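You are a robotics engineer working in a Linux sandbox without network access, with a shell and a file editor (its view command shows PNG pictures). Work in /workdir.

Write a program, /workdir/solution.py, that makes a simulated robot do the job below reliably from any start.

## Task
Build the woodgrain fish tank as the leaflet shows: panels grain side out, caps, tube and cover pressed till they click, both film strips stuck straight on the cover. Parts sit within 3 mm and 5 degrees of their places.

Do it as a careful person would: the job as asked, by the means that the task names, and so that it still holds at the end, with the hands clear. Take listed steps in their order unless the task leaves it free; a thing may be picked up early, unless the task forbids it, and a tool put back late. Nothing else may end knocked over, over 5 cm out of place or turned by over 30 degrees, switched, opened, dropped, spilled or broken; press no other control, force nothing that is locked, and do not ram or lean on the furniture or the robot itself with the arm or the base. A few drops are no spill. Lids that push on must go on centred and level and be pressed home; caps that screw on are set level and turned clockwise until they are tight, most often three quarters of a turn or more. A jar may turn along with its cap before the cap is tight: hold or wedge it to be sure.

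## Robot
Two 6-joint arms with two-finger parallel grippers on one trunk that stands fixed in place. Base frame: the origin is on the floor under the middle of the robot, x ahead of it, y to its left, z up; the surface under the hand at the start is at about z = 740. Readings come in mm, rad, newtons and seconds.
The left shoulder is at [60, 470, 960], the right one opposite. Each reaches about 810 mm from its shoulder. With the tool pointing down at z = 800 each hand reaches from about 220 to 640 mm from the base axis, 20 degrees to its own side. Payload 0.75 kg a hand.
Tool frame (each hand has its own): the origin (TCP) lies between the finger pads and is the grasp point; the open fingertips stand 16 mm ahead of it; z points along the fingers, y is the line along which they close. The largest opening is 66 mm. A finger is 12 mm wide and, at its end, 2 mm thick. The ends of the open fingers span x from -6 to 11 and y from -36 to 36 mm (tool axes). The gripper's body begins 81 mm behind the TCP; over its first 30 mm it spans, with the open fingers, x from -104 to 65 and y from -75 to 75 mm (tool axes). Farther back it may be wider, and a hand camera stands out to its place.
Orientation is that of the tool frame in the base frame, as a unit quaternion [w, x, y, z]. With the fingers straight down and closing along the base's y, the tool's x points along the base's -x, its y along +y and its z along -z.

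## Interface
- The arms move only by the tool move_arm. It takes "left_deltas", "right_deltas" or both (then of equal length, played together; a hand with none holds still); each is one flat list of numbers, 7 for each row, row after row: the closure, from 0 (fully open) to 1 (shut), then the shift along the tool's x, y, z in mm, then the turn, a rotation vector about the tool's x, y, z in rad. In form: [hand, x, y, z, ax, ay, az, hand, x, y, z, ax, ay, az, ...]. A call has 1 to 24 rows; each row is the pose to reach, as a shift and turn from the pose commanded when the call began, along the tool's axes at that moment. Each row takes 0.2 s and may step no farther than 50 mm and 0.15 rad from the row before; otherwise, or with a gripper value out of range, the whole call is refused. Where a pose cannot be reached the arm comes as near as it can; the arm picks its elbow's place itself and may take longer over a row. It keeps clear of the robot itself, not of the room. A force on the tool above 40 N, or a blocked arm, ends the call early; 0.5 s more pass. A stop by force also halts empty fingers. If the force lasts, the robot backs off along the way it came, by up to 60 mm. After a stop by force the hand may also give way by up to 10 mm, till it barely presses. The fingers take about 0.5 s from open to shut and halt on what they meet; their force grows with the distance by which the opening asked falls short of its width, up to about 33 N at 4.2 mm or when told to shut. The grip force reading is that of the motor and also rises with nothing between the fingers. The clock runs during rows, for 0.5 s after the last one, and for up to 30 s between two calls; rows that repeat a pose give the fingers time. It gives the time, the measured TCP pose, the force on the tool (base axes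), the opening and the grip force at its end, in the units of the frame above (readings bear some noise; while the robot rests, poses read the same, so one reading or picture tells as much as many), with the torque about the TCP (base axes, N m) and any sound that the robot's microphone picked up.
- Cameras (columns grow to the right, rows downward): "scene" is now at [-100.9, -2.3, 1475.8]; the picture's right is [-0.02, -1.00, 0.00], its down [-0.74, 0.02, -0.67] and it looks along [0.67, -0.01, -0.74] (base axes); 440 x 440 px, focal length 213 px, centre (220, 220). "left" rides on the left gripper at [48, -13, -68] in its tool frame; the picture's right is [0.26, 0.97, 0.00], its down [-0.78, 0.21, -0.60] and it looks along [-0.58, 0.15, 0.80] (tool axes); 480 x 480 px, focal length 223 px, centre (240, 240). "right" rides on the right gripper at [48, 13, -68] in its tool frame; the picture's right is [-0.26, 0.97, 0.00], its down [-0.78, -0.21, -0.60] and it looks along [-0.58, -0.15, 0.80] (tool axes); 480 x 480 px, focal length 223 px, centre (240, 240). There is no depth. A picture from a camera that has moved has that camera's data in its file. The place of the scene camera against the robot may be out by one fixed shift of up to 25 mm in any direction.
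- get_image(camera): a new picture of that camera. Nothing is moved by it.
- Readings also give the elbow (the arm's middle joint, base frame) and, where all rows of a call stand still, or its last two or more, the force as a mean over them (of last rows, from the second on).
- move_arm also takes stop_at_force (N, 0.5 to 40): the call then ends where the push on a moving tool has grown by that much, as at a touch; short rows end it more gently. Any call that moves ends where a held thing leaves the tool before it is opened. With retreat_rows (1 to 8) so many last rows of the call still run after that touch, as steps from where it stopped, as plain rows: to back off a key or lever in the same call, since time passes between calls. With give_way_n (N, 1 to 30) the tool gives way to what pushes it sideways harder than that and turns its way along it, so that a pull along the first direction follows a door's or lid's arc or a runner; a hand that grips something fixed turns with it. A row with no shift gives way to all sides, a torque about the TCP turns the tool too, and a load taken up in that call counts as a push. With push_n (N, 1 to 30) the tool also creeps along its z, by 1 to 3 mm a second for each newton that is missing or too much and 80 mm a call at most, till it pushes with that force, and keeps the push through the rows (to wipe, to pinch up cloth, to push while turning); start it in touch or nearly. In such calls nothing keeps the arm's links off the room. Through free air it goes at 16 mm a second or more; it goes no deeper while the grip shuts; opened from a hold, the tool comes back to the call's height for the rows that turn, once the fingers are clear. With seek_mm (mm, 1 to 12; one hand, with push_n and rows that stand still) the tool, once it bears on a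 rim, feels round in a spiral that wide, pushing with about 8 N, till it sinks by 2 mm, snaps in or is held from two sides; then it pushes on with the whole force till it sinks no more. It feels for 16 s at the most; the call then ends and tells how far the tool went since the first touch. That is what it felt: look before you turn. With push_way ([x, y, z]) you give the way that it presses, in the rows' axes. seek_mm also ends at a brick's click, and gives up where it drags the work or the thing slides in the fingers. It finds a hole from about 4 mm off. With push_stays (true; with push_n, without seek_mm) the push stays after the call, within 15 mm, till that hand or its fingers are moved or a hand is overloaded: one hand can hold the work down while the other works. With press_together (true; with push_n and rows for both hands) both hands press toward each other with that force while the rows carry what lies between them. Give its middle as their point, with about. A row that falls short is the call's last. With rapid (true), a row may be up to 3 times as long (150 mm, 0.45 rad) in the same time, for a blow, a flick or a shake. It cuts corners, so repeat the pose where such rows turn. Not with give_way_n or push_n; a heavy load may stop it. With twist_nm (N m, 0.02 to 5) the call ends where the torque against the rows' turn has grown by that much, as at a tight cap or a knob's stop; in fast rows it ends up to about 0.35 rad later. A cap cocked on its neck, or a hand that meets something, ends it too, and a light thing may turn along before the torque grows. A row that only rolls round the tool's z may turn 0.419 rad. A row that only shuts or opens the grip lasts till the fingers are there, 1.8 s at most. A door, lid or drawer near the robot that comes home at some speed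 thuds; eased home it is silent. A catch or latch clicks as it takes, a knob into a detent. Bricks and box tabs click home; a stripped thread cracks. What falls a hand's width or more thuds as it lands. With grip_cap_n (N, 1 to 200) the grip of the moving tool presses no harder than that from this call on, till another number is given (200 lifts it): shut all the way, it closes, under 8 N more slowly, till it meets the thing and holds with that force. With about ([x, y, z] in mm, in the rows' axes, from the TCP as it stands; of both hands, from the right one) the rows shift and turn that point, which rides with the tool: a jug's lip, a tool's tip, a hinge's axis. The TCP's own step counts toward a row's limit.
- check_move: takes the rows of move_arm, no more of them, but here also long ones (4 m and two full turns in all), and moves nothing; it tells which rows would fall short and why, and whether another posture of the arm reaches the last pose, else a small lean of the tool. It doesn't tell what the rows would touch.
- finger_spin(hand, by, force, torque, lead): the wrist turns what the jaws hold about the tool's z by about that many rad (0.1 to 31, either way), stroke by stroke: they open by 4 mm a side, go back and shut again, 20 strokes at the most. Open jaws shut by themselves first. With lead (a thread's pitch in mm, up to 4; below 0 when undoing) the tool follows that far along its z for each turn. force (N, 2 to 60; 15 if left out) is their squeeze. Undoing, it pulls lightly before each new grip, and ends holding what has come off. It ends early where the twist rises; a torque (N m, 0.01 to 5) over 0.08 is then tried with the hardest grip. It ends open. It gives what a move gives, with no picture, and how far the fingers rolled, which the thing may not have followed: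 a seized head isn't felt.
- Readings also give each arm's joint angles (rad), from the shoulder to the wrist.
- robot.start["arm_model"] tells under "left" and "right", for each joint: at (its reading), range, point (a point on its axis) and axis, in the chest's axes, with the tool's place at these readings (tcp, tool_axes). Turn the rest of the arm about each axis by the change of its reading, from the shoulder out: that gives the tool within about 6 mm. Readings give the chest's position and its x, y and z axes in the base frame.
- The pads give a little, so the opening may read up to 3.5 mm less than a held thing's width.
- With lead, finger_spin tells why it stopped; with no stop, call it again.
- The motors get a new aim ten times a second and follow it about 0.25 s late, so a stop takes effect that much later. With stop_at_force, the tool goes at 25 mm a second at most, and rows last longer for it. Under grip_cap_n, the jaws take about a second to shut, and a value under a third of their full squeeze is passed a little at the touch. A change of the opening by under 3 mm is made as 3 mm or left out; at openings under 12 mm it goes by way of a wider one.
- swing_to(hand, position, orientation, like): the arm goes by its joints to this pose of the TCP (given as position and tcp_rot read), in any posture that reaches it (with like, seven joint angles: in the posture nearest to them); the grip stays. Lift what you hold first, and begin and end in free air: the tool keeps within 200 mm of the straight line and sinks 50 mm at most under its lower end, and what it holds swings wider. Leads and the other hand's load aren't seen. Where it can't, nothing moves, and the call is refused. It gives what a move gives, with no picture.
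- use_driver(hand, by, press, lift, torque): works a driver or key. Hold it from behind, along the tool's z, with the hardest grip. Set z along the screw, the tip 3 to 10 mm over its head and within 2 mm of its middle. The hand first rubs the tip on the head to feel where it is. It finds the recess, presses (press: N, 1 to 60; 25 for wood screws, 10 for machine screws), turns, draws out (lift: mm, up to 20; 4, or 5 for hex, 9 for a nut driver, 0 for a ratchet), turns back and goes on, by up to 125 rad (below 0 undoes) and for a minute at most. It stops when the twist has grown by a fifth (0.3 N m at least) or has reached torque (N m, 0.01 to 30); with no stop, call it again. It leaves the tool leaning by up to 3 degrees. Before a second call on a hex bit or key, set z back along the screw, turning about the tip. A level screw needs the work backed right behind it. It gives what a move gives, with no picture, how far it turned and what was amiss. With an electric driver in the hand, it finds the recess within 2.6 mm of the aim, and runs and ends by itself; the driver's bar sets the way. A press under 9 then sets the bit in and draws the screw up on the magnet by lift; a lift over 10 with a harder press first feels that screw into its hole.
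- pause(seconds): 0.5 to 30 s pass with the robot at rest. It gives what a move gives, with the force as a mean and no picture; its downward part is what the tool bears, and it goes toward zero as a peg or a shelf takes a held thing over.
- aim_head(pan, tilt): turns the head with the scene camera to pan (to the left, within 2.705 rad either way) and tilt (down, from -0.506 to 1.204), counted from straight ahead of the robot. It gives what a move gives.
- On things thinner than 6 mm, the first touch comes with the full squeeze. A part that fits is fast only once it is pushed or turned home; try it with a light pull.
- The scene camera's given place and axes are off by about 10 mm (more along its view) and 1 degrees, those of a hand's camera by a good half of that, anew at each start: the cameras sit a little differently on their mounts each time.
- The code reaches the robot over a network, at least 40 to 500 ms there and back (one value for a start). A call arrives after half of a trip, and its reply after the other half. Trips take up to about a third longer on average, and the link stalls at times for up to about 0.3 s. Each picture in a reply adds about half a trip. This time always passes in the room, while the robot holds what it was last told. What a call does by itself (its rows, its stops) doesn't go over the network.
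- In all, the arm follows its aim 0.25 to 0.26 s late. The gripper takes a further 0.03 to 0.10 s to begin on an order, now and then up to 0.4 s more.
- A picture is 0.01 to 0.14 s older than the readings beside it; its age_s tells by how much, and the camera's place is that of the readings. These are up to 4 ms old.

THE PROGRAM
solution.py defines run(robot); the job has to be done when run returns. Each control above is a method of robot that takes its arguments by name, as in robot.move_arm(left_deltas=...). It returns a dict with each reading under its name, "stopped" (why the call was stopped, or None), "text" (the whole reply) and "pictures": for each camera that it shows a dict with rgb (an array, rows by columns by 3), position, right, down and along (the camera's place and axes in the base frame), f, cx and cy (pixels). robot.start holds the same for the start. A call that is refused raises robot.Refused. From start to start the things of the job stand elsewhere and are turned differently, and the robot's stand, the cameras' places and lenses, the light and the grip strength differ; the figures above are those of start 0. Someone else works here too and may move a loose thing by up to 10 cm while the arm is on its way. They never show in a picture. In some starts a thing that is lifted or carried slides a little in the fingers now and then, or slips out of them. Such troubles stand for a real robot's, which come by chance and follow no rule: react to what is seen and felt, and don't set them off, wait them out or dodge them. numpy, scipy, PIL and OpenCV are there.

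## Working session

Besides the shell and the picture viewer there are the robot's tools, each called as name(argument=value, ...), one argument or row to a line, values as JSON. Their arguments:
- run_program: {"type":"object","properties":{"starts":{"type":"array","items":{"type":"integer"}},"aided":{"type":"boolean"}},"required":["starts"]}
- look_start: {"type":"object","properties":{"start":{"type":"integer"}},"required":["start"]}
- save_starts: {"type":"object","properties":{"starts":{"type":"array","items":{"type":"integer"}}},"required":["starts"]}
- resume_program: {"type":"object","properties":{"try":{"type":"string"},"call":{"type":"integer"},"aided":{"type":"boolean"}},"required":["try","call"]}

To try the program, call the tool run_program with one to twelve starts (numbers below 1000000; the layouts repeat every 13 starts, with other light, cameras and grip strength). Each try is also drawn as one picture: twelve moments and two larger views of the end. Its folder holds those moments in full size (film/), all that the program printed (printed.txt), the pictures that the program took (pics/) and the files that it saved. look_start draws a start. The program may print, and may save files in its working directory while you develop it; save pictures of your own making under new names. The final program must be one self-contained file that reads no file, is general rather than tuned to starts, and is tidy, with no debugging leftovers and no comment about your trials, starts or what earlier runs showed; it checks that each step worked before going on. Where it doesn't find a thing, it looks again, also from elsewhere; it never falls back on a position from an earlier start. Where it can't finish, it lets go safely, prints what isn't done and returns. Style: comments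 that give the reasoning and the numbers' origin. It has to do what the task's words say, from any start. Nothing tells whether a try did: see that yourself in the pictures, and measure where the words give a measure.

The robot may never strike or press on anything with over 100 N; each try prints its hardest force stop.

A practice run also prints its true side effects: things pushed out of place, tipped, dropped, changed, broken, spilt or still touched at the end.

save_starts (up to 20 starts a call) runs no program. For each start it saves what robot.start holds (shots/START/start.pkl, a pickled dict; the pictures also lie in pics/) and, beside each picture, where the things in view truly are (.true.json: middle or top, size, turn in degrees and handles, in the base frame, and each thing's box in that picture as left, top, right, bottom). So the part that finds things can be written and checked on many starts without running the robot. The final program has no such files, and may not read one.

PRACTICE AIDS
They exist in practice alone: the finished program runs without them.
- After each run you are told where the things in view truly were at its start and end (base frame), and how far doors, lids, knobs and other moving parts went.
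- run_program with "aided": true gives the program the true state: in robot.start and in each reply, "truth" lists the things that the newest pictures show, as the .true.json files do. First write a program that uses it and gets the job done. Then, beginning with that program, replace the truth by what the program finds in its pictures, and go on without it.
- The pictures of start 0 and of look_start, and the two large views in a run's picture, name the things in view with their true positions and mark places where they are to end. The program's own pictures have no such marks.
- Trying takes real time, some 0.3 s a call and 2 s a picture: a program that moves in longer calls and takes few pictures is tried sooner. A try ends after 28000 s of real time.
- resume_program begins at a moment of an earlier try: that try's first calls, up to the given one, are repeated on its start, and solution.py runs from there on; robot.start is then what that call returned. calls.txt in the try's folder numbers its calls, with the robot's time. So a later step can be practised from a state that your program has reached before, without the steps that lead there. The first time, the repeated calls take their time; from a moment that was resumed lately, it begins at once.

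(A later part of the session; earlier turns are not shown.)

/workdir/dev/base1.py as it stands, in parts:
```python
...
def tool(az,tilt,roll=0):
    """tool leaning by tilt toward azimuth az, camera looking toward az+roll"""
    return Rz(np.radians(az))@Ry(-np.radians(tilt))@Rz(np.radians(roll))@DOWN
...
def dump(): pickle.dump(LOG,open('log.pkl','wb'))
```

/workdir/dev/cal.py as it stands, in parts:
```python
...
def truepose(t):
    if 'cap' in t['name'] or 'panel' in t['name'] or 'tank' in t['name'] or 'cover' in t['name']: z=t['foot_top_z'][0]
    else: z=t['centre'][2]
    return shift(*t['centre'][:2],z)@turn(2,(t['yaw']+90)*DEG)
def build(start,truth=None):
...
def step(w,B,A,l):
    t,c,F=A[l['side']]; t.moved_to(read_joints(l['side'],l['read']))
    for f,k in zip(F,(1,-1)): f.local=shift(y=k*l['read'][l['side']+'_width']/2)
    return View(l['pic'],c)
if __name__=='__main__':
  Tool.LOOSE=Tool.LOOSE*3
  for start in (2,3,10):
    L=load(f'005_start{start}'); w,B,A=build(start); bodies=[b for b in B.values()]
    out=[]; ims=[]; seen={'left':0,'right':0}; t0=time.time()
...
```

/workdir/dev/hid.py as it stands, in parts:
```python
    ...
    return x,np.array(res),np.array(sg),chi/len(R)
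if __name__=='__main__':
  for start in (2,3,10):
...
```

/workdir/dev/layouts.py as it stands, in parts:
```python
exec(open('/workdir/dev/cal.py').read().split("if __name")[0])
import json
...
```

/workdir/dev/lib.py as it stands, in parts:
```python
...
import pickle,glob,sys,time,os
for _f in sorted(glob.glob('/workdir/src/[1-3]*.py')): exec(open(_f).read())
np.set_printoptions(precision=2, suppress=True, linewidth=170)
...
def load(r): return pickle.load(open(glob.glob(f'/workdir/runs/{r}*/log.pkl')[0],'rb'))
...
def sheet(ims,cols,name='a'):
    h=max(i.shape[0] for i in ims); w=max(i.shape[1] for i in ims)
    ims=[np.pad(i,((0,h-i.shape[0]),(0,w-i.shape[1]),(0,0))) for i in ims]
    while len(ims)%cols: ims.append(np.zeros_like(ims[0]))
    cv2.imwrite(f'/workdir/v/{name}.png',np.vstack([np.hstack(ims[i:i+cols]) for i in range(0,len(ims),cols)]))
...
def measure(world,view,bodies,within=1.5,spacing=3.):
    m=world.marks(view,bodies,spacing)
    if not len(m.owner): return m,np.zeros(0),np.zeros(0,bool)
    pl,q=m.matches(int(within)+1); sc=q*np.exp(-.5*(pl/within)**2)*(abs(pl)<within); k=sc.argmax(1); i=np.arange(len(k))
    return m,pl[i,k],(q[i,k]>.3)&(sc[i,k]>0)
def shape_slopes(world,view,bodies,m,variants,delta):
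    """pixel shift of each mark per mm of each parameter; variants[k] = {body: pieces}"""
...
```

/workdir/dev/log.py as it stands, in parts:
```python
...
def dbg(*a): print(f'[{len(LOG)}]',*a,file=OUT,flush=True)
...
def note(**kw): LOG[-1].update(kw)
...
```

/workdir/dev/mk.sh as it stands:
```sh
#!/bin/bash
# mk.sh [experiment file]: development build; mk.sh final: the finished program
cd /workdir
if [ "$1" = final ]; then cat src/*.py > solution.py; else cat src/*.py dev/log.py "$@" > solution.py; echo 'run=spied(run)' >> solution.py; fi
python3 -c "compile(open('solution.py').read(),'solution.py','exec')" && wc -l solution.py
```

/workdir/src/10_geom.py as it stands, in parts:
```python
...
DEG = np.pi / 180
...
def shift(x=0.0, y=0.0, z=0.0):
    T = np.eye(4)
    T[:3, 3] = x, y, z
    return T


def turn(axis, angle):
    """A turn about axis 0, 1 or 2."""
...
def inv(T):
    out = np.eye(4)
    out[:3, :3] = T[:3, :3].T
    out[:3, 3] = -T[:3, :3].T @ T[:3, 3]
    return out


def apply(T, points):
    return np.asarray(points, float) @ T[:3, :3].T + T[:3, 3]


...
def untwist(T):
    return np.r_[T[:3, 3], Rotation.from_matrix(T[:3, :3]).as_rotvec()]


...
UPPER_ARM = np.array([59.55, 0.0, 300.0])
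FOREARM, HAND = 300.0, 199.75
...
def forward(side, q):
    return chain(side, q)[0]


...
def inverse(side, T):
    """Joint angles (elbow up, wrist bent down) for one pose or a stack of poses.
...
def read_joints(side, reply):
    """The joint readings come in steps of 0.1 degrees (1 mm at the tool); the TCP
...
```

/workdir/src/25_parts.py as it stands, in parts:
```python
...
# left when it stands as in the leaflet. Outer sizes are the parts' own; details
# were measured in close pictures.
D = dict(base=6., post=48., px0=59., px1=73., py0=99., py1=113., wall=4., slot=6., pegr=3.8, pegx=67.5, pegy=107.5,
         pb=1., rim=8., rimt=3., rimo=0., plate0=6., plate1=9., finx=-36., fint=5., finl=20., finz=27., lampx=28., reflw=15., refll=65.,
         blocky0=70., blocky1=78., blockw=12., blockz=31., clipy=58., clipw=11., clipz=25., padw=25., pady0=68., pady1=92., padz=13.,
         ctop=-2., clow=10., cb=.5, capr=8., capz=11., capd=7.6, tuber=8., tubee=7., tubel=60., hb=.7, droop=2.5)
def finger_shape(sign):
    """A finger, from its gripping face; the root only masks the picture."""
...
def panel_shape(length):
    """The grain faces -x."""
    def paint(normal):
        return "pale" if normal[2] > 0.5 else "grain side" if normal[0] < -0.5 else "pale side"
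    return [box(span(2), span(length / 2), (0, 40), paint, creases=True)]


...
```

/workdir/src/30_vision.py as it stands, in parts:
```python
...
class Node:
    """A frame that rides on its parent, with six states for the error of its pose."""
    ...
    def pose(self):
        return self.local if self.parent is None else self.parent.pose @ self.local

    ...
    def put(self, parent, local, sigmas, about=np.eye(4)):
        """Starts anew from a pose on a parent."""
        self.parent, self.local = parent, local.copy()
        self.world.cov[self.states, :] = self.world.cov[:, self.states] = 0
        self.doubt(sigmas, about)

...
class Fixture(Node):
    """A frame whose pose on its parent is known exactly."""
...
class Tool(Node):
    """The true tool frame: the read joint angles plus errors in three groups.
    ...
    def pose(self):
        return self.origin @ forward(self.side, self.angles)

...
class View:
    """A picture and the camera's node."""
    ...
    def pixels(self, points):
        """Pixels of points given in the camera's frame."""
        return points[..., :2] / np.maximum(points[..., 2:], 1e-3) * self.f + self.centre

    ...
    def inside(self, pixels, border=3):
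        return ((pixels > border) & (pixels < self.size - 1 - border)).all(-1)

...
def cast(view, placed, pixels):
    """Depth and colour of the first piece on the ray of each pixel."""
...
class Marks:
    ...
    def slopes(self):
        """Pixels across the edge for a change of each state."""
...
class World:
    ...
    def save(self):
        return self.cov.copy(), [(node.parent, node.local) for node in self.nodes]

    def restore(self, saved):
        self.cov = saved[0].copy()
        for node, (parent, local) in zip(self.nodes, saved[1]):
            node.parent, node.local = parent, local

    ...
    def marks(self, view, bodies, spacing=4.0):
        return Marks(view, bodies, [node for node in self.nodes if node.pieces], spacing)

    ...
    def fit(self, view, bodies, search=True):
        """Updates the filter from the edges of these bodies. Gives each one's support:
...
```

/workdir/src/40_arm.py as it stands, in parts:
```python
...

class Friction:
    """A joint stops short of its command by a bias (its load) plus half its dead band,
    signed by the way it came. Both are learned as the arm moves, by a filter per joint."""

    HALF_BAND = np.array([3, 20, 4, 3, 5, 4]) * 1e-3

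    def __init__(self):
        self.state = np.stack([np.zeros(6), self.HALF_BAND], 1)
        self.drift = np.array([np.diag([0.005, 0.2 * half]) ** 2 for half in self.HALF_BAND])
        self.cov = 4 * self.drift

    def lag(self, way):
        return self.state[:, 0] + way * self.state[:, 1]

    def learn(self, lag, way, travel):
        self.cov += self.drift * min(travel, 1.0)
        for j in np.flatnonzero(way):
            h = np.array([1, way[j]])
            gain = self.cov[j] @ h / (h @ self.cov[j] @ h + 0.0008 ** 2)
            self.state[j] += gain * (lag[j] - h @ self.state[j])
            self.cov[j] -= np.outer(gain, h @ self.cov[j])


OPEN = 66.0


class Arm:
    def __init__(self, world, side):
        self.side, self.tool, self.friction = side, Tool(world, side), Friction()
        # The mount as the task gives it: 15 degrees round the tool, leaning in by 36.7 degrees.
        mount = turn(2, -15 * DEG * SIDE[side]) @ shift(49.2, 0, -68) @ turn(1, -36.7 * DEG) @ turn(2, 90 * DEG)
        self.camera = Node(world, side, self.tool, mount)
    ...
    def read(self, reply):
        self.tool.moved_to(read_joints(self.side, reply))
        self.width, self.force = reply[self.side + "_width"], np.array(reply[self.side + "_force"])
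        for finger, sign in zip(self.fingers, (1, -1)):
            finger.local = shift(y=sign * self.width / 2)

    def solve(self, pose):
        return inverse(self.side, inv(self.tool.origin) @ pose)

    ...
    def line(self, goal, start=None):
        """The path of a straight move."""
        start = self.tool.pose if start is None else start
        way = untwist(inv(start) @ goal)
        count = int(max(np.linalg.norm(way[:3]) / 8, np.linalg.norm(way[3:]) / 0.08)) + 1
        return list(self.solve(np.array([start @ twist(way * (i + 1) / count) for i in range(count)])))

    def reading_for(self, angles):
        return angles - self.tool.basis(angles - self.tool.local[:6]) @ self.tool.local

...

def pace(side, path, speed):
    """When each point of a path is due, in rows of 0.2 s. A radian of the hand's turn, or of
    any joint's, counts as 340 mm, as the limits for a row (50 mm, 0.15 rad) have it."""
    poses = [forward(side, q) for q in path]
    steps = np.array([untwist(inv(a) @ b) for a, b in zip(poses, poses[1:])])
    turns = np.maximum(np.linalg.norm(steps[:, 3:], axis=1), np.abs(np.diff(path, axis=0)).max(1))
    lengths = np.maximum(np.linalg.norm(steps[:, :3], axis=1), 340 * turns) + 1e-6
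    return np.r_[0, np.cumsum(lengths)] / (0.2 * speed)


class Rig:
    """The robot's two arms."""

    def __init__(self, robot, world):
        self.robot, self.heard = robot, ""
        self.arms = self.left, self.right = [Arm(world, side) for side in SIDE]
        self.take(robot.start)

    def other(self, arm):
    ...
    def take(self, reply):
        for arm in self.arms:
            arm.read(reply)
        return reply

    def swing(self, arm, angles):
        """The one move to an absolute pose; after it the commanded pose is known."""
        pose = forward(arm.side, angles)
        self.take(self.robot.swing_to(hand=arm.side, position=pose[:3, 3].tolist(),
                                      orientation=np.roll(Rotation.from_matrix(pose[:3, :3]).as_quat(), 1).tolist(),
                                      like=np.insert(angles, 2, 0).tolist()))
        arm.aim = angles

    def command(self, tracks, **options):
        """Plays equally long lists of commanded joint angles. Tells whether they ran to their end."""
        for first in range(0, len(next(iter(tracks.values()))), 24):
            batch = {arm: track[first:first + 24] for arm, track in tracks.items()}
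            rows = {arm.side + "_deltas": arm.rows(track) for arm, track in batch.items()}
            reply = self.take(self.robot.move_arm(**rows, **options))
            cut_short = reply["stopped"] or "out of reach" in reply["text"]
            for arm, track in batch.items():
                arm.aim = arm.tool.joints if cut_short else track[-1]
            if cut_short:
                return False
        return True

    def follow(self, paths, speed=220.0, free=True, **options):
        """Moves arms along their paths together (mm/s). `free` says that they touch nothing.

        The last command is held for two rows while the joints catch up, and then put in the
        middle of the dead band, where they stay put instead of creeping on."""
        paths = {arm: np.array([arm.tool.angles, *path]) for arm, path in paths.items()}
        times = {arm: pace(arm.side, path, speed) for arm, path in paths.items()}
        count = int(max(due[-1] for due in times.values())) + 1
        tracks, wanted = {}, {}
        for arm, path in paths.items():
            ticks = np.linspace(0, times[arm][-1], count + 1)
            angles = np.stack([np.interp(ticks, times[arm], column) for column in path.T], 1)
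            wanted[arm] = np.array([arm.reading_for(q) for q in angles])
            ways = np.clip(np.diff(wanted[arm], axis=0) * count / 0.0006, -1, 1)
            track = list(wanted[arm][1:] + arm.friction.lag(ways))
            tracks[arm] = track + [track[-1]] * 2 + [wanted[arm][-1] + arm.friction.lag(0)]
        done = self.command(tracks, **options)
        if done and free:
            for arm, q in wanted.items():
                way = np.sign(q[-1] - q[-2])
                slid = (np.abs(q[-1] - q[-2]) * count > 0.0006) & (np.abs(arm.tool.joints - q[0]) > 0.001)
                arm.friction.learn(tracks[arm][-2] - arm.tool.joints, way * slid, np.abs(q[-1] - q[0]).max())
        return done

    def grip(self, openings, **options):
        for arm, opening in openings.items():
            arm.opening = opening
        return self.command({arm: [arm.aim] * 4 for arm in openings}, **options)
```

```bash
cd /workdir && cat > exp/e2.py <<'EOF'
def downward(x,y,z,heading=0,tilt=0,roll=0): return shift(x,y,z)@turn(2,heading*DEG)@turn(1,np.pi-tilt*DEG)@turn(2,roll*DEG)
PARK=np.array([-.35,-.3,1.9,0,1.54,0])
def run(robot):
    w=World(); rig=Rig(robot,w)
    for a in rig.arms: rig.swing(a,PARK)
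    a=rig.left; T0=downward(470,40,930,-60,35); q0=a.solve(T0)
    rig.follow({a:np.linspace(a.tool.angles,q0,20)[1:]})
    c0=q0+[0,-.027,-.006,0,0,0]; rig.command({a:[c0]})
    def test(name,rows,n=12,**kw):
        Q=[];P=[]
        for i in range(n):
            rig.take(robot.move_arm(left_deltas=[float(x) for r in rows for x in r],**kw)); Q.append(a.tool.joints-q0); P.append(untwist(inv(T0)@a.tool.pose))
        dbg(name,'mean',np.mean(Q,0)*1e3,'sd',np.std(Q,0)*1e3,'cart',np.std(P,0)*[1,1,1,1e3,1e3,1e3])
    Z=[0]*7
    test('zero',[Z]); test('zero3',[Z]*3)
    test('tiny',[[0,.01,0,0,0,0,0],Z]); test('1mm',[[0,0,1,0,0,0,0],Z]); test('10mm',[[0,0,10,0,0,0,0],Z]);test('10mm dwell',[[0,0,10,0,0,0,0]]+[Z]*8)
    test('grip',[[.3,0,0,0,0,0,0],Z]); test('10mm slow',[[0,0,10,0,0,0,0],Z],stop_at_force=30); test('zero',[Z])
    # press on the mat
    rig.follow({a:np.linspace(a.tool.angles,PARK,20)[1:]})
    a=rig.right; rig.grip({a:0})
    for T in (downward(310,-140,800,50,0),downward(560,-170,800,30,35),downward(560,-170,800,0,30)):
        up=shift(z=100)@T; rig.follow({a:np.linspace(a.tool.angles,a.solve(up),20)[1:]}); rig.follow({a:a.line(T)})
        for k in range(22):
            ok=rig.command({a:[a.solve(shift(z=-20-4*k)@T)]*3}); note(aim=a.aim,q=a.tool.joints)
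            dbg(k,a.tool.pose[:3,3],(a.aim-a.tool.joints)*1e3,a.force)
            if not ok or a.force[2]>28: break
        rig.follow({a:a.line(up)})
EOF
dev/mk.sh exp/e2.py
```

```text
896 solution.py
```

run_program(
  starts=[12],
  aided=true,
)

```text
start 12: the program ran to its end; ended at 161 s after 126 calls; force stops 0; side effects: none; picture: runs/011_start12/film.png
truly, at the start (base frame, mm): fish tank plinth middle [550.0, 0.0, 777.0], turned -90.0 degrees; long woodgrain panel middle [444.0, 280.0, 777.0], turned -90.0 degrees; long woodgrain panel middle [482.0, 280.0, 777.0], turned -90.0 degrees; short woodgrain panel middle [368.0, 280.0, 777.0], turned -90.0 degrees; short woodgrain panel middle [406.0, 280.0, 777.0], turned -90.0 degrees; small clear tank middle [587.0, 270.0, 809.0], turned -90.0 degrees; small tank hood middle [670.0, -363.0, 764.0], turned -58.0 degrees; small woodgrain film strip middle [360.0, 0.0, 772.0], turned -90.0 degrees; small woodgrain film strip middle [415.0, 0.0, 772.0], turned -90.0 degrees; corner cap middle [329.0, -261.0, 758.0], turned 141.0 degrees; corner cap middle [397.0, -194.0, 758.0], turned -180.0 degrees; corner cap middle [393.0, -143.0, 758.0], turned -158.0 degrees; corner cap middle [631.0, -152.0, 758.0], turned -153.0 degrees; lamp tube middle [385.0, -300.0, 768.0], turned -90.0 degrees; light cover middle [467.0, -300.0, 764.0], turned -90.0 degrees; waxed film block middle [388.0, 0.0, 761.0], turned -90.0 degrees
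truly, at the end (base frame, mm): fish tank plinth middle [550.0, 0.0, 777.0], turned -90.0 degrees; long woodgrain panel middle [444.0, 280.0, 777.0], turned -90.0 degrees; long woodgrain panel middle [482.0, 280.0, 777.0], turned -90.0 degrees; short woodgrain panel middle [368.0, 280.0, 777.0], turned -90.0 degrees; short woodgrain panel middle [406.0, 280.0, 777.0], turned -90.0 degrees; small clear tank middle [587.0, 270.0, 809.0], turned -90.0 degrees; small tank hood middle [670.0, -363.0, 764.0], turned -58.0 degrees; small woodgrain film strip middle [360.0, 0.0, 772.0], turned -90.0 degrees; small woodgrain film strip middle [415.0, 0.0, 772.0], turned -90.0 degrees; corner cap middle [397.0, -194.0, 758.0], turned -180.0 degrees; corner cap middle [393.0, -143.0, 758.0], turned -158.0 degrees; corner cap middle [631.0, -152.0, 758.0], turned -153.0 degrees; lamp tube middle [385.0, -300.0, 768.0], turned -90.0 degrees; light cover middle [467.0, -300.0, 764.0], turned -90.0 degrees; waxed film block middle [388.0, 0.0, 761.0], turned -90.0 degrees; wooden tube rest middle [385.0, -300.0, 761.0], turned -90.0 degrees
Traceback (most recent call last):
  File "solution.py", line 863, in run
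    try: f(r)
         ~^^^
  File "solution.py", line 895, in run
    rig.follow({a:a.line(up)})
    ~~~~~~~~~~^^^^^^^^^^^^^^^^
  File "solution.py", line 818, in follow
    done = self.command(tracks, **options)
  File "solution.py", line 794, in command
    reply = self.take(self.robot.move_arm(**rows, **options))
                      ~~~~~~~~~~~~~~~~~~~^^^^^^^^^^^^^^^^^^^
  File "solution.py", line 841, in f
    t=time.time(); rep=getattr(s.r,n)(**kw); s.t+=time.time()-t
                       ~~~~~~~~~~~~~~^^^^^^
Refused: row 1 steps farther than a row can; nothing moved

calls 125 pics 0 real 87 in calls 87
```

```bash
cd /workdir && cat runs/011_start12/dbg.txt | tr -s ' ' | cut -c1-250
```

```text
[16] zero mean [ 2.34 16.04 1.98 -7.74 4.9 5.86] sd [0.16 1.41 0.94 0.28 0.72 0.65] cart [0.99 0.13 0.79 0.83 2.61 0.44]
[28] zero3 mean [ 2.34 10.69 0. -8.39 3.34 6.94] sd [0.15 1.72 0.69 0.31 0.23 0.09] cart [0.75 0.14 0.85 0.61 1.87 0.41]
[40] tiny mean [ 2.03 6. -0.13 -7.04 3.79 5.44] sd [0.27 1.3 0.47 0.28 0.28 0.48] cart [0.28 0.12 0.55 0.25 0.85 0.35]
[52] 1mm mean [ 1.12 2.68 -0.93 -5.88 4.86 2.95] sd [0.28 0.81 0.65 0.56 0.45 1.05] cart [0.48 0.14 0.48 0.33 1.23 0.75]
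[64] 10mm mean [-2.46 0.66 -5.56 -2.24 8.6 -2.31] sd [0.75 0.4 0.85 0.63 0.42 1.09] cart [0.46 0.35 0.25 0.43 1.06 0.3 ]
[76] 10mm dwell mean [-1.62 -1.9 -5.06 -3.12 8.87 -1.67] sd [0.81 0.95 1.06 0.76 0.57 1.54] cart [0.57 0.39 0.52 0.4 1.24 0.85]
[88] grip mean [ 0.75 -3.98 -0.85 -0.69 3.44 0.33] sd [0.66 0.5 1.32 3.87 2.45 3.76] cart [0.43 0.44 0.2 2.14 2.11 1.44]
[100] 10mm slow mean [-4.4 -4.71 -5.85 6.26 8.25 -9.97] sd [0.53 0.28 1.44 0.38 0.99 0.75] cart [0.39 0.31 0.26 0.26 0.57 0.49]
[112] zero mean [-2.24 -4.18 -2.94 4.77 6.06 -9.06] sd [0.47 0.59 1.38 0.09 0.82 0.11] cart [0.2 0.31 0.07 0.19 0.21 0.11]
[117] 0 [ 308.1 -140.2 778.2] [-2.88 -5.24 1.73 -1.41 -5.34 -1.07] [-0.4 0.5 1.4]
[118] 1 [ 308.18 -140.51 774.22] [-2.36 -4.99 1.31 -1.18 -5.58 -0.89] [0.1 1.2 1.1]
[119] 2 [ 308.39 -140.68 770.79] [-1.81 -3.66 1.43 -0.92 -7.11 -0.7 ] [-0.7 0. 1.4]
[120] 3 [ 308.32 -140.78 767.07] [-1.68 -2.76 1.01 -1.23 -7.62 -0.52] [0. 0.4 2.4]
[121] 4 [ 308.09 -141.02 762.01] [-1.67 -5.01 0.39 -1.57 -5.71 -0.39] [0. 0.1 1.9]
[122] 5 [ 308.29 -141.33 758.11] [-0.92 -5.01 0.85 -1.33 -7.21 -1.43] [-0.3 0.9 1.6]
[123] 6 [ 308.39 -141.31 756.69] [ -0.59 1.48 0.34 -1.83 -12.29 -1.07] [-1.4 -1.8 10.3]
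[124] 7 [ 308.5 -141.2 756.61] [ -0.64 11.05 0.13 -1.51 -20.96 -1.22] [-4.3 -5.7 19.7]
[125] 8 [ 308.6 -141.2 756.59] [ -0.48 21.1 -0.78 -1.43 -29.29 -1.17] [-7.1 -9. 28.1]
[125] Traceback (most recent call last):
 File "solution.py", line 863, in run
 try: f(r)
 ~^^^
 File "solution.py", line 895, in run
 rig.follow({a:a.line(up)})
 ~~~~~~~~~~^^^^^^^^^^^^^^^^
 File "solution.py", line 818, in follow
 done = self.command(tracks, **options)
 File "solution.py", line 794, in command
 reply = self.take(self.robot.move_arm(**rows, **options))
 ~~~~~~~~~~~~~~~~~~~^^^^^^^^^^^^^^^^^^^
 File "solution.py", line 841, in f
 t=time.time(); rep=getattr(s.r,n)(**kw); s.t+=time.time()-t
 ~~~~~~~~~~~~~~^^^^^^
 ~~~~~~~~~~~~^^
Refused: row 1 steps farther than a row can; nothing moved
```

```bash
cd /workdir; cat > t.py <<'EOF'
exec(open('/workdir/dev/lib.py').read())
L=load('011')['log']; Q=np.array([read_joints('left',l['rep']) for l in L[3:112]]); Q=(Q-Q[0])*1e3
for j in (0,2,3,4,5): print(j,' '.join(f'{x:.0f}' for x in Q[:,j]))
print(L[80]['rep']['text'][:300])
L=load('007'); 
for k in (0,1,4,5):
    S=L[1+16*k:17+16*k]; E=[]
    for l in S:
        T=np.eye(4); T[:3,3],T[:3,:3]=l['cmd']; E.append((inverse('left',T)-read_joints('left',l['read']))*1e3)
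    print(S[0]['tag']); 
    for j in (0,2,3,4,5): print('  ',j,' '.join(f'{x:.0f}' for x in np.array(E)[:,j]))
EOF
python3 t.py
```

```text
0 0 -0 -0 -0 -1 -0 -0 -1 -1 -0 -0 -0 -0 -0 -0 -0 -0 -0 -0 -1 -1 -0 -0 -0 -0 -1 -0 -0 -0 -1 -1 -1 -1 -1 -1 -1 -1 -1 -1 -1 -2 -1 -1 -1 -2 -2 -2 -2 -2 -6 -5 -5 -4 -6 -5 -6 -6 -5 -5 -4 -4 -4 -4 -4 -4 -4 -3 -5 -6 -5 -5 -4 -3 -3 -3 -3 -2 -2 -1 -2 -1 -1 -2 -2 -2 -6 -7 -7 -7 -7 -7 -8 -7 -8 -8 -7 -7 -6 -6 -5 -5 -5 -5 -5 -5 -5 -4 -4 -4
2 0 -1 -1 -2 -2 -2 -2 -3 -4 -3 -3 -4 -4 -3 -3 -5 -6 -4 -4 -5 -5 -4 -4 -5 -5 -5 -5 -5 -5 -5 -5 -5 -5 -5 -4 -4 -4 -4 -5 -5 -5 -6 -6 -6 -6 -6 -6 -6 -6 -8 -10 -10 -10 -9 -10 -10 -12 -11 -11 -10 -10 -9 -9 -8 -8 -12 -10 -9 -9 -11 -10 -10 -9 -9 -7 -6 -6 -6 -4 -4 -5 -5 -5 -4 -4 -8 -10 -9 -9 -10 -11 -14 -12 -10 -10 -10 -11 -10 -9 -9 -8 -8 -7 -7 -7 -7 -6 -6 -6
3 0 -1 -1 -1 -0 -0 -1 -1 -1 -1 -1 -1 -1 -1 -1 -1 -1 -2 -2 -2 -2 -2 -2 -2 -2 -1 -0 -0 -0 -0 -0 -0 -0 -0 -0 -0 -0 1 1 0 0 0 0 0 1 1 1 2 2 6 4 5 4 6 4 4 6 4 4 4 4 4 3 4 4 4 2 3 5 4 4 3 3 8 11 11 -0 4 2 6 3 6 13 2 6 13 13 13 13 13 13 13 13 13 14 13 13 11 11 11 12 12 12 12 12 12 12 12 12
4 0 0 -1 -0 -0 -0 -0 -0 -0 -0 -0 -2 -2 -2 -2 -2 -2 -2 -2 -2 -2 -2 -2 -2 -2 -2 -2 -1 -2 -2 -2 -2 -2 -2 -1 -1 -2 -2 -0 -0 -0 -1 -1 -1 -1 -0 -0 -0 -0 3 3 3 3 3 3 4 3 3 3 2 3 3 3 3 3 3 3 3 3 5 4 4 3 3 -4 -2 -2 -2 -6 -5 2 -3 -2 -2 -2 2 3 2 2 3 4 5 3 2 2 2 3 2 2 2 1 -0 0 0 0 0 -0 -0 -0
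5 0 0 -0 -0 -0 -0 1 1 1 2 1 1 1 1 1 1 2 2 2 1 1 2 2 2 2 1 0 0 -0 -0 -0 -0 -0 -0 -0 -0 0 -2 -2 -2 -2 -2 -2 -2 -2 -4 -4 -4 -4 -10 -7 -8 -7 -9 -7 -9 -9 -7 -7 -7 -7 -5 -7 -7 -7 -8 -5 -8 -11 -8 -8 -8 -5 -8 -10 -10 0 -0 -2 -2 -3 -5 -10 -2 -7 -14 -15 -16 -15 -15 -15 -15 -16 -16 -17 -15 -14 -15 -15 -15 -15 -15 -14 -14 -14 -14 -14 -14 -14
clock: 103.0
left_position: [469.5, 39.7, 932.2]
left_tcp_rot: [0.261, 0.476, 0.826, -0.151]
left_force: [1.5, -1.1, 0.1]
left_mean force: [1.2, -1.28, 0.09]
left_ft_torque: [0.0, -0.02, 0.0]
left_width: 66.0
left_gripper_force: 0.1
left_joint angles: [0.754, 0.513, 0.0, 1.386, 0.269, 0.67, -0.454]

j01 0.007
   0 -2 -1 1 3 3 4 2 4 5 5 3 3 4 4 3 4
   2 -1 -1 1 1 0 2 3 0 1 1 1 2 2 2 3 3
   3 -2 -1 -1 -5 -5 -5 -3 -5 -5 -5 -3 -5 -1 -1 -1 1
   4 -8 -7 -8 -4 -6 -7 -7 -4 -4 -4 -4 -4 -4 -4 -4 -4
   5 -5 -5 -5 -1 1 1 -1 3 3 3 -1 -3 -2 -2 -2 -2
j0-1 0.007
   0 2 1 -1 -1 -2 -3 -0 -1 -2 -2 -1 -2 -3 -2 -2 -1
   2 3 4 3 3 4 4 4 5 4 4 2 3 3 2 0 1
   3 0 0 0 -1 -1 -1 -4 -3 -3 -1 -1 -1 -3 -4 -5 -1
   4 -5 -5 -4 -3 -4 -4 -4 -4 -4 -2 -1 -3 -3 -3 -1 -4
   5 -3 -3 -3 -2 -2 -2 -2 -2 -2 -2 -2 -2 -2 -2 -1 -1
j31 0.007
   0 -1 -1 -0 -0 -0 -0 -0 -1 -1 -0 -1 -1 -1 -1 -1 -1
   2 5 4 4 4 4 4 4 4 5 5 6 6 6 6 8 8
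   3 1 -7 -6 -4 -3 -1 0 -2 -3 -2 -2 0 1 2 3 5
   4 -9 -8 -8 -7 -7 -7 -7 -8 -7 -8 -8 -9 -9 -8 -9 -9
   5 -1 -1 -1 -1 -1 -1 -1 -1 -1 -0 -4 -4 -4 -4 -4 -5
j3-1 0.007
   0 -1 -1 -2 -2 -2 -1 -2 -1 -1 -1 -0 -1 -1 -1 -0 -0
   2 8 8 8 9 9 9 6 7 4 3 3 2 3 3 3 4
   3 2 1 -1 -2 -3 -5 -7 -6 -7 -8 -10 -2 -4 -5 -7 -8
   4 -9 -9 -9 -9 -9 -9 -4 -4 -3 -3 -3 -3 -3 -3 -3 -4
   5 -5 -5 -5 -5 -5 -5 2 1 1 1 2 1 1 1 1 1
```

```bash
cd /workdir
python3 - <<'EOF'
p='/workdir/src/40_arm.py'; s=open(p).read()
a=s.index('class Friction'); b=s.index('OPEN = 66.0')
s=s[:a]+'''class Friction:
    """A joint stops short of its command by a bias (its load) plus half its dead band,
    signed by the way it came. A filter per joint learns both as the arm moves."""

    # Command less reading, in rad, for a stretched arm; the shoulder's shrinks with its load.
    TYPICAL = np.array([[0, 2.5], [-25, 21], [-5, 4], [0, 2], [-2.5, 2], [0, 2]]) * 1e-3
    SCATTER = 0.0025

    def __init__(self):
        self.state = self.TYPICAL.copy()
        self.drift = np.array([np.diag([0.002, 0.08 * half]) ** 2 for half in self.TYPICAL[:, 1]])
        self.cov = 9 * self.drift

    @staticmethod
    def load(q):
        lever = UPPER_ARM[2] * np.sin(q[1]) + UPPER_ARM[0] * np.cos(q[1]) + FOREARM * np.sin(q[1] + q[2])
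        return np.array([1, 0.25 + lever / 700, 1, 1, 1, 1])

    def lag(self, q, way=0):
        return (self.state[:, 0] + way * self.state[:, 1]) * self.load(q)

    def learn(self, q, lag, way, travel):
        self.cov += self.drift * min(travel + 0.03, 1.0)
        for j in np.flatnonzero(way):
            h = np.array([1, way[j]]) * self.load(q)[j]
            gain = self.cov[j] @ h / (h @ self.cov[j] @ h + self.SCATTER ** 2)
            self.state[j] += gain * (lag[j] - h @ self.state[j])
            self.cov[j] -= np.outer(gain, h @ self.cov[j])


'''+s[b:]
a=s.index('    def command(self'); b=s.index('    def grip(self')
s=s[:a]+'''    def command(self, tracks, **options):
        """Plays equally long lists of commanded joint angles, with rows put in where a step
        is too long for one. Tells whether they ran to their end."""
        tracks = {arm: np.array([arm.aim, *track]) for arm, track in tracks.items()}
        splits = np.max([strides(arm.side, track) for arm, track in tracks.items()], 0) // 47 + 1
        ticks = np.concatenate([i + np.arange(1, n + 1) / n for i, n in enumerate(splits)])
        for first in range(0, len(ticks), 24):
            batch = {arm: resample(track, np.arange(len(track)), ticks[first:first + 24]) for arm, track in tracks.items()}
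            rows = {arm.side + "_deltas": arm.rows(track) for arm, track in batch.items()}
            reply = self.take(self.robot.move_arm(**rows, **options))
            cut_short = reply["stopped"] or "out of reach" in reply["text"]
            for arm, track in batch.items():
                arm.aim = arm.tool.joints if cut_short else track[-1]
            if cut_short:
                return False
        return True

    def follow(self, paths, speed=210.0, free=True, **options):
        """Moves arms along their paths together (mm/s). `free` says that they touch nothing.

        The last command is held for two rows while the joints catch up, and then put in the
        middle of the dead band, where they stay put instead of creeping on."""
        paths = {arm: np.array([arm.tool.angles, *path]) for arm, path in paths.items()}
        lengths = {arm: np.r_[0, np.cumsum(strides(arm.side, path))] for arm, path in paths.items()}
        count = int(max(length[-1] for length in lengths.values()) / (ROW_TIME * speed)) + 1
        tracks, wanted = {}, {}
        for arm, path in paths.items():
            angles = resample(path, lengths[arm], np.linspace(0, lengths[arm][-1], count + 1))
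            wanted[arm] = np.array([arm.reading_for(q) for q in angles])
            ways = np.clip(np.diff(wanted[arm], axis=0) * count / 0.001, -1, 1)
            track = [q + arm.friction.lag(q, way) for q, way in zip(wanted[arm][1:], ways)]
            tracks[arm] = track + [track[-1]] * 2 + [wanted[arm][-1] + arm.friction.lag(wanted[arm][-1])]
        done = self.command(tracks, **options)
        if done and free:
            for arm, q in wanted.items():
                way = np.sign(q[-1] - q[-2]) * (np.abs(q[-1] - q[-2]) * count > Friction.SCATTER)
                arm.friction.learn(q[-1], tracks[arm][-2] - arm.tool.joints, way, np.abs(q[-1] - q[0]).max())
        return done

'''+s[b:]
a=s.index('def pace('); b=s.index('class Rig')
s=s[:a]+'''def strides(side, path):
    """The length of each step of a path. A radian of the hand's turn, or of any joint's,
    counts as 340 mm, as the limits for a row (50 mm, 0.15 rad) have it."""
    poses = [forward(side, q) for q in path]
    steps = np.array([untwist(inv(a) @ b) for a, b in zip(poses, poses[1:])])
    turns = np.maximum(np.linalg.norm(steps[:, 3:], axis=1), np.abs(np.diff(path, axis=0)).max(1))
    return np.maximum(np.linalg.norm(steps[:, :3], axis=1), 340 * turns) + 1e-6


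def resample(path, places, ticks):
    return np.stack([np.interp(ticks, places, column) for column in path.T], 1)


'''+s[b:]
s=s.replace('OPEN = 66.0\n','OPEN, ROW_TIME = 66.0, 0.2\n')
open(p,'w').write(s)
EOF
cat > dev/pm.py <<'EOF'
# usage: pm.py cols scale gamma run:idx[:cx:cy:half] ...  pictures of a Spy log by call number (1-based, as in dbg.txt); hand pictures upside down
exec(open('/workdir/dev/lib.py').read())
cols,sc,gam=int(sys.argv[1]),float(sys.argv[2]),float(sys.argv[3]); C={}; ims=[]; run=None
for a in sys.argv[4:]:
    r,i,*z=a.split(':'); run=r or run
    if run not in C: C={run:load(run)['log']}
    (k,p),=C[run][int(i)-1]['rep']['pictures'].items(); im=p['rgb'][...,::-1]
    if k!='scene': im=im[::-1,::-1]
    im=np.ascontiguousarray(im)
    if z: x,y,h=map(int,z); im=cv2.getRectSubPix(im,(2*h,2*h),(x-.5,y-.5))
    n=int(480*sc); im=cv2.resize(im,(n,n),interpolation=cv2.INTER_CUBIC if n>=len(im) else cv2.INTER_AREA)
    im=(255*(im/255.)**gam).astype(np.uint8); cv2.putText(im,f'{i} {k[0]}',(4,14),0,.5,(0,255,255),1); ims.append(im)
sheet(ims,cols)
EOF
python3 dev/pm.py 5 .6 .8 010_start5:4:220:230:130 :19 :21 :23 :27 010_start3:4:220:230:130 :6 :8 :12 :14 010_start{0,4,7,8,11}:4:220:230:130
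```

```text
(no output)
```

View /workdir/v/a.png

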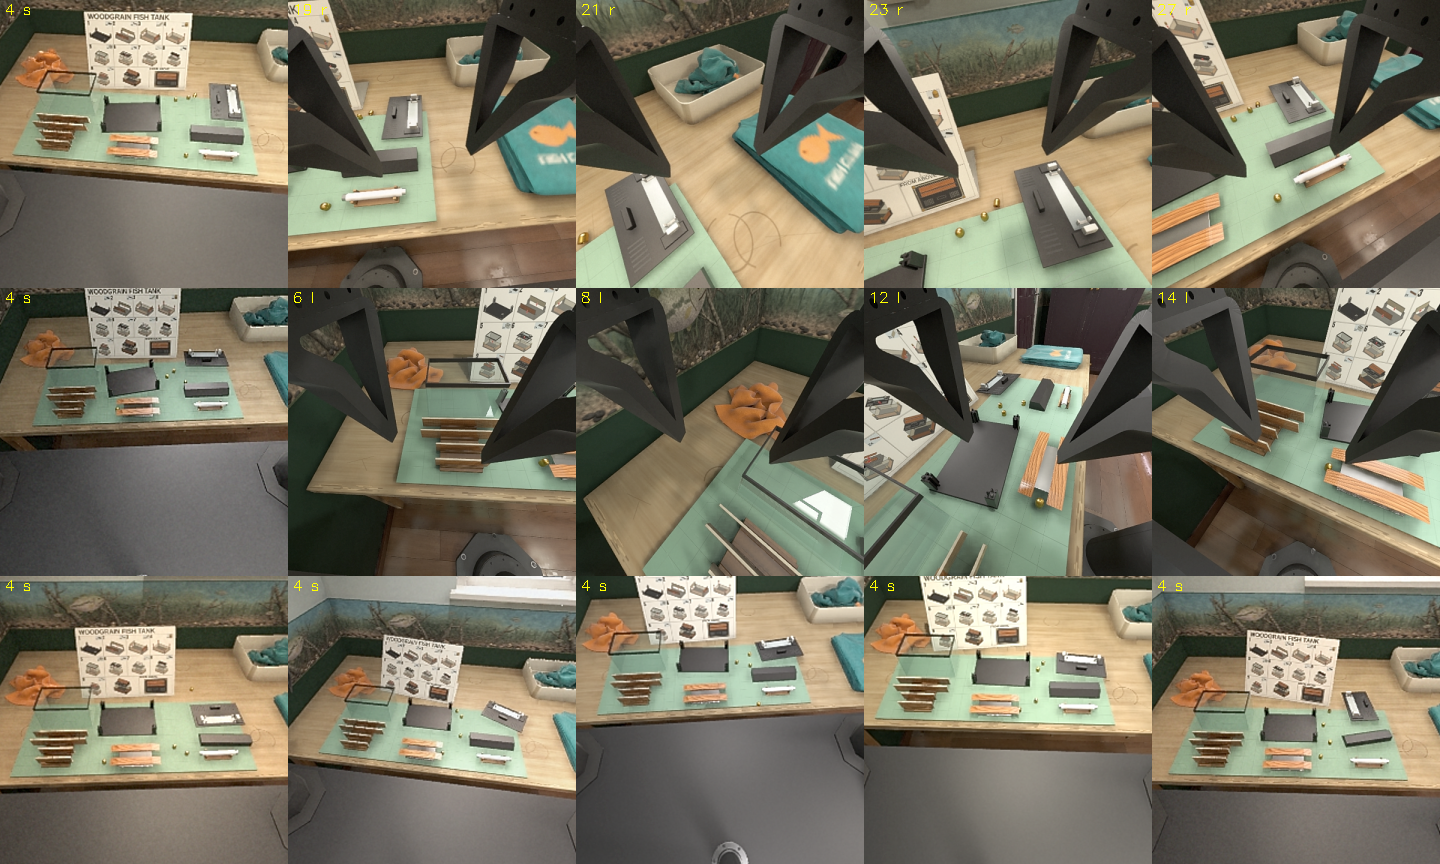

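```bash
cd /workdir && sed -i "s#/workdir/src/\[1-3\]\*.py#/workdir/src/*.py#" dev/lib.py && cat > dev/views.py <<'EOF'
# collects (rgb, f, width, mount, camera pose, body poses) for shape fitting
exec(open('/workdir/dev/cal.py').read().split("if __name__")[0])
Tool.LOOSE=Tool.LOOSE*2; V=[]
def keep(tag,l,A,B): 
    c=A[l['side']][1]; V.append(dict(tag=tag,pic=l['pic'],width=l['read'][l['side']+'_width'],mount=c.local,poses=[(n,inv(c.pose)@b.pose,b.pieces[0].points[:,1].max()*2) for n,b in B.items()]))
L=load('004'); w,B,A=build(0); bodies=list(B.values()); last={}
for rep in range(2):
  for i,l in enumerate(L):
    v=step(w,B,A,l); t,c,F=A[l['side']]
    if rep==0: w.fit(v,F)
    for tr in l['truth']:
        n=tr['name'].split()[-1]
        if n in('plinth','hood','cover') and last.get(n)!=(tr['centre'],tr['yaw']):
            last[n]=(tr['centre'],tr['yaw']); B[n].put(B['board'],inv(B['board'].pose)@truepose(tr),[1,1,.1,0,0,.5])
    sv=w.save(); s=w.fit(v,bodies); n=sum(x[1] for x in s.values()); sh=sum(x[0]*x[1] for x in s.values())/max(n,1)
    if rep: print(i,round(sh,2),end='; '); keep(f'4:{i}',l,A,B)
    if sh<.45: w.restore(sv)
for start in (2,10):
    L=load(f'005_start{start}'); w,B,A=build(start); bodies=list(B.values())
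    for i,l in enumerate(L):
        if i<41: continue
        v=step(w,B,A,l)
        if i in (41,42,43,44,45,91,92,93,94,95): w.fit(v,A[l['side']][2])
        w.fit(v,bodies); keep(f'{start}:{i}',l,A,B)
pickle.dump(V,open('/workdir/dev/views.pkl','wb'))
EOF
python3 dev/views.py; cat >> dev/lib.py <<'EOF'
def wire(rgb,f,items,center,half,size=480,gamma=.55,flip=True,text='',lines=True,others=()):
    """zoomed crop with the visible edges of (pieces, pose in the camera)"""
    v=View(dict(rgb=rgb,f=f,cx=len(rgb)/2,cy=len(rgb)/2),None); c=v.pixels(np.array(center,float))
    im=cv2.getRectSubPix(np.ascontiguousarray(rgb[...,::-1]),(2*half,2*half),(float(c[0]),float(c[1]))); k=size/2/half
    im=(255*(cv2.resize(im,(size,size),interpolation=cv2.INTER_CUBIC)/255.)**gamma).astype(np.uint8)
    placed=[(p,T) for ps,T in [*items,*others] for p in ps]
    for ps,T in items if lines else ():
        for p in ps:
            if not len(p.ends): continue
            front=(p.normals@inv(T)[:3,3]+p.offsets>0)[p.faces]; sharp=(p.normals[p.faces[:,0]]*p.normals[p.faces[:,1]]).sum(1)<.6
            E=apply(T,p.ends[(front[:,0]!=front[:,1])|(front.any(1)&sharp)])
            if not len(E): continue
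            X=np.concatenate([np.linspace(a,b,int(np.linalg.norm(b-a)*f/max(a[2],30)*k/5)+2) for a,b in E]); X=X[X[:,2]>15]; px=v.pixels(X)
            for u in (px[cast(v,placed,px)[0]>X[:,2]-.7]-c)*k+size/2-.5:
                if abs(u).max()<2000: cv2.circle(im,(int(round(u[0])),int(round(u[1]))),0,(0,0,255),-1)
    if flip: im=np.ascontiguousarray(im[::-1,::-1])
    cv2.putText(im,text,(4,14),0,.5,(255,255,0),1); return im
EOF
cat > dev/sw.py <<'EOF'
# sw.py part x,y,z half_mm n [lines]: nearest views of a point on a part
exec(open('/workdir/dev/lib.py').read())
V=pickle.load(open('/workdir/dev/views.pkl','rb')); part=sys.argv[1]; X=np.array(eval(sys.argv[2]),float); hm=float(sys.argv[3]); n=int(sys.argv[4])
ps=globals()[part+'_shape'](); C=[]; FS={k:finger_shape(k) for k in (1,-1)}
for d in V:
    v=View(d['pic'],None); fing=[(FS[k],inv(d['mount'])@shift(y=k*d['width']/2)) for k in (1,-1)]
    for name,T,_ in d['poses']:
        if name.startswith(part):
          for sg in ([(1,1,1),(1,-1,1),(-1,1,1),(-1,-1,1)] if part in('plinth','tank') else [(1,1,1),(1,-1,1)] if X[1] else [1]):
            P=apply(T,X*sg); px=v.pixels(P)
            if P[2]>20 and v.inside(px,15) and np.isinf(cast(v,[(p,t) for q,t in fing for p in q],px+np.array([[0,0],[1,0],[-1,0],[0,1],[0,-1]])*hm*.4*v.f/P[2])[0]).all(): C.append((P[2],d,T,P,fing))
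C.sort(key=lambda c:c[0]); C=C[int(sys.argv[5]) if len(sys.argv)>5 else 0:]
sheet([wire(d['pic']['rgb'],d['pic']['f'],[(ps,T)],P,int(hm*d['pic']['f']/z),380,text=d['tag'],lines=ln,others=fing) for ln in (0,1) for z,d,T,P,fing in C[:n]],n)
EOF
python3 dev/sw.py plinth 66,106,42 26 4
```

```text
0 0.83; 1 0.79; 2 0.86; 3 0.81; 4 0.88; 5 0.61; 6 0.63; 7 0.75; 8 0.82; 9 0.79; 10 0.78; 11 0.84; 12 0.8; 13 0.71; 14 0.98; 15 0.98; 16 0.83; 17 0.81; 18 0.87; 19 0.78; 20 0.89; 21 0.81; 22 0.85; 23 0.73; 24 0.79; 25 0.74; 26 0.71; 27 0.65; 28 0.7; 29 0.77; 30 0.7; 31 0.71; 32 0.79; 33 0.83; 34 0.91; 35 0.84; 36 0.89; 37 0.7; 38 0.0; 
```

View /workdir/v/a.png

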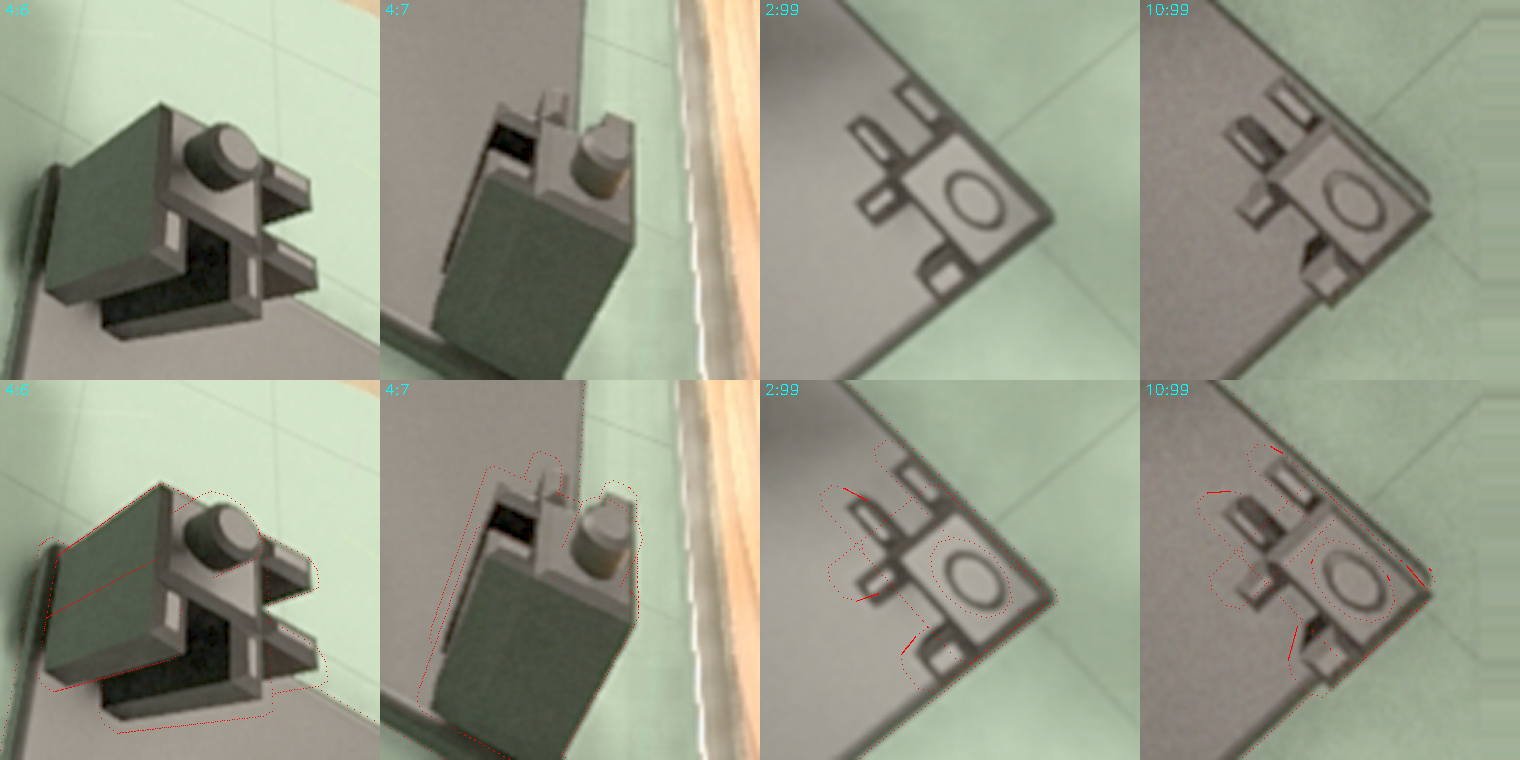

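```bash
cd /workdir && cat > dev/setd.py <<'EOF'
import re,sys
def setd(**kw):
    p='/workdir/src/25_parts.py'; s=open(p).read()
    for k,v in kw.items():
        s,n=re.subn(r'(?<=[ (])'+k+r'=-?[\d.]+',f'{k}={round(float(v),2)}',s,1)
        if not n: s=s.replace('D = dict(',f'D = dict({k}={v}, ')
    open(p,'w').write(s)
if __name__=='__main__': setd(**{a.split('=')[0]:float(a.split('=')[1]) for a in sys.argv[1:]})
EOF
cat > dev/sf.py <<'EOF'
# sf.py part maxdist name,name,..: bundle fit of shape parameters; writes them back
exec(open('/workdir/dev/lib.py').read())
sys.path.insert(0,'/workdir/dev'); from setd import setd
V=pickle.load(open('/workdir/dev/views.pkl','rb')); part=sys.argv[1]; names=sys.argv[3].split(','); mk=globals()[part+'_shape']
w=World(); cam=Fixture(w,'cam'); body=Node(w,'b'); F=[Fixture(w,'f',pieces=finger_shape(k)) for k in (1,-1)]; O=[Fixture(w,'o') for _ in range(24)]
import functools
@functools.cache
def shape(n,L): n=n.rstrip('0123456789'); return panel_shape(L) if n=='panel' else globals()[n+'_shape']()
for it in range(4):
    body.pieces=mk(); var=[]
    for n in names: D[n]+=.1; var.append({body:mk()}); D[n]-=.1
    A=np.eye(len(names)); b=np.zeros(len(names)); S=[]
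    for d in V:
      for k,(name,T,L0) in enumerate(d['poses']):
        if not name.startswith(part) or np.linalg.norm(T[:3,3])>float(sys.argv[2]): continue
        for f,s in zip(F,(1,-1)): f.local=inv(d['mount'])@shift(y=s*d['width']/2)
        for o in O: o.pieces=[]
        for o,(n2,T2,L) in zip(O,d['poses']): o.local=T2; o.pieces=[] if n2==name else shape(n2,L if 'panel' in n2 else 0)
        v=View(d['pic'],cam); body.put(None,T,[.7,.7,.7,.25,.25,.25]); P0=w.cov.copy()
        if len(w.marks(v,[body]).owner)<12: continue
        s=w.fit(v,[body],False)[body]; m,r,ok=measure(w,v,[body],2.5 if it<2 else 1.3,2.)
        if s[0]<.4: continue
        H=m.slopes()[ok]; K=shape_slopes(w,v,[body],m,var,.1)[ok]; r=r[ok]; mv=untwist(inv(T)@body.local)
        Si=np.linalg.inv(H@P0@H.T+np.diag(1+(r/.7)**2)); A+=K.T@Si@K; b+=K.T@Si@(r+H@mv); S.append((s[0],np.median(abs(r))))
    for n,x in zip(names,np.linalg.solve(A,b)): D[n]+=x
    if it in (0,2,3): print(len(S),np.mean(S,0),' '.join(f'{n}={D[n]:.2f}' for n in names))
print(np.sqrt(np.diag(np.linalg.inv(A)))); setd(**{n:D[n] for n in names})
EOF
python3 dev/setd.py px0=61 py0=101 wall=3 slot=5 pegr=3 pegx=67 pegy=107; python3 dev/views.py >/dev/null; python3 dev/sf.py plinth 280 base,post,px0,px1,py0,py1,wall,slot,pegr,pegx,pegy,pb;  python3 dev/sw.py hood 28,68,16 42 4
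```

```text
19 [0.81 0.33] base=7.27 post=47.85 px0=61.01 px1=73.36 py0=100.91 py1=113.33 wall=3.49 slot=5.35 pegr=2.96 pegx=67.39 pegy=107.29 pb=1.14
19 [0.87 0.17] base=7.79 post=47.82 px0=60.95 px1=73.50 py0=100.78 py1=113.53 wall=3.87 slot=5.64 pegr=2.75 pegx=67.67 pegy=107.64 pb=1.23
19 [0.88 0.18] base=7.90 post=47.85 px0=60.93 px1=73.52 py0=100.71 py1=113.60 wall=3.93 slot=5.62 pegr=2.77 pegx=67.74 pegy=107.72 pb=1.22
[0.11 0.11 0.08 0.05 0.08 0.05 0.09 0.08 0.05 0.08 0.08 0.06]/workdir/dev/setd.py:5: DeprecationWarning: 'count' is passed as positional argument
  s,n=re.subn(r'(?<=[ (])'+k+r'=-?[\d.]+',f'{k}={round(float(v),2)}',s,1)
```

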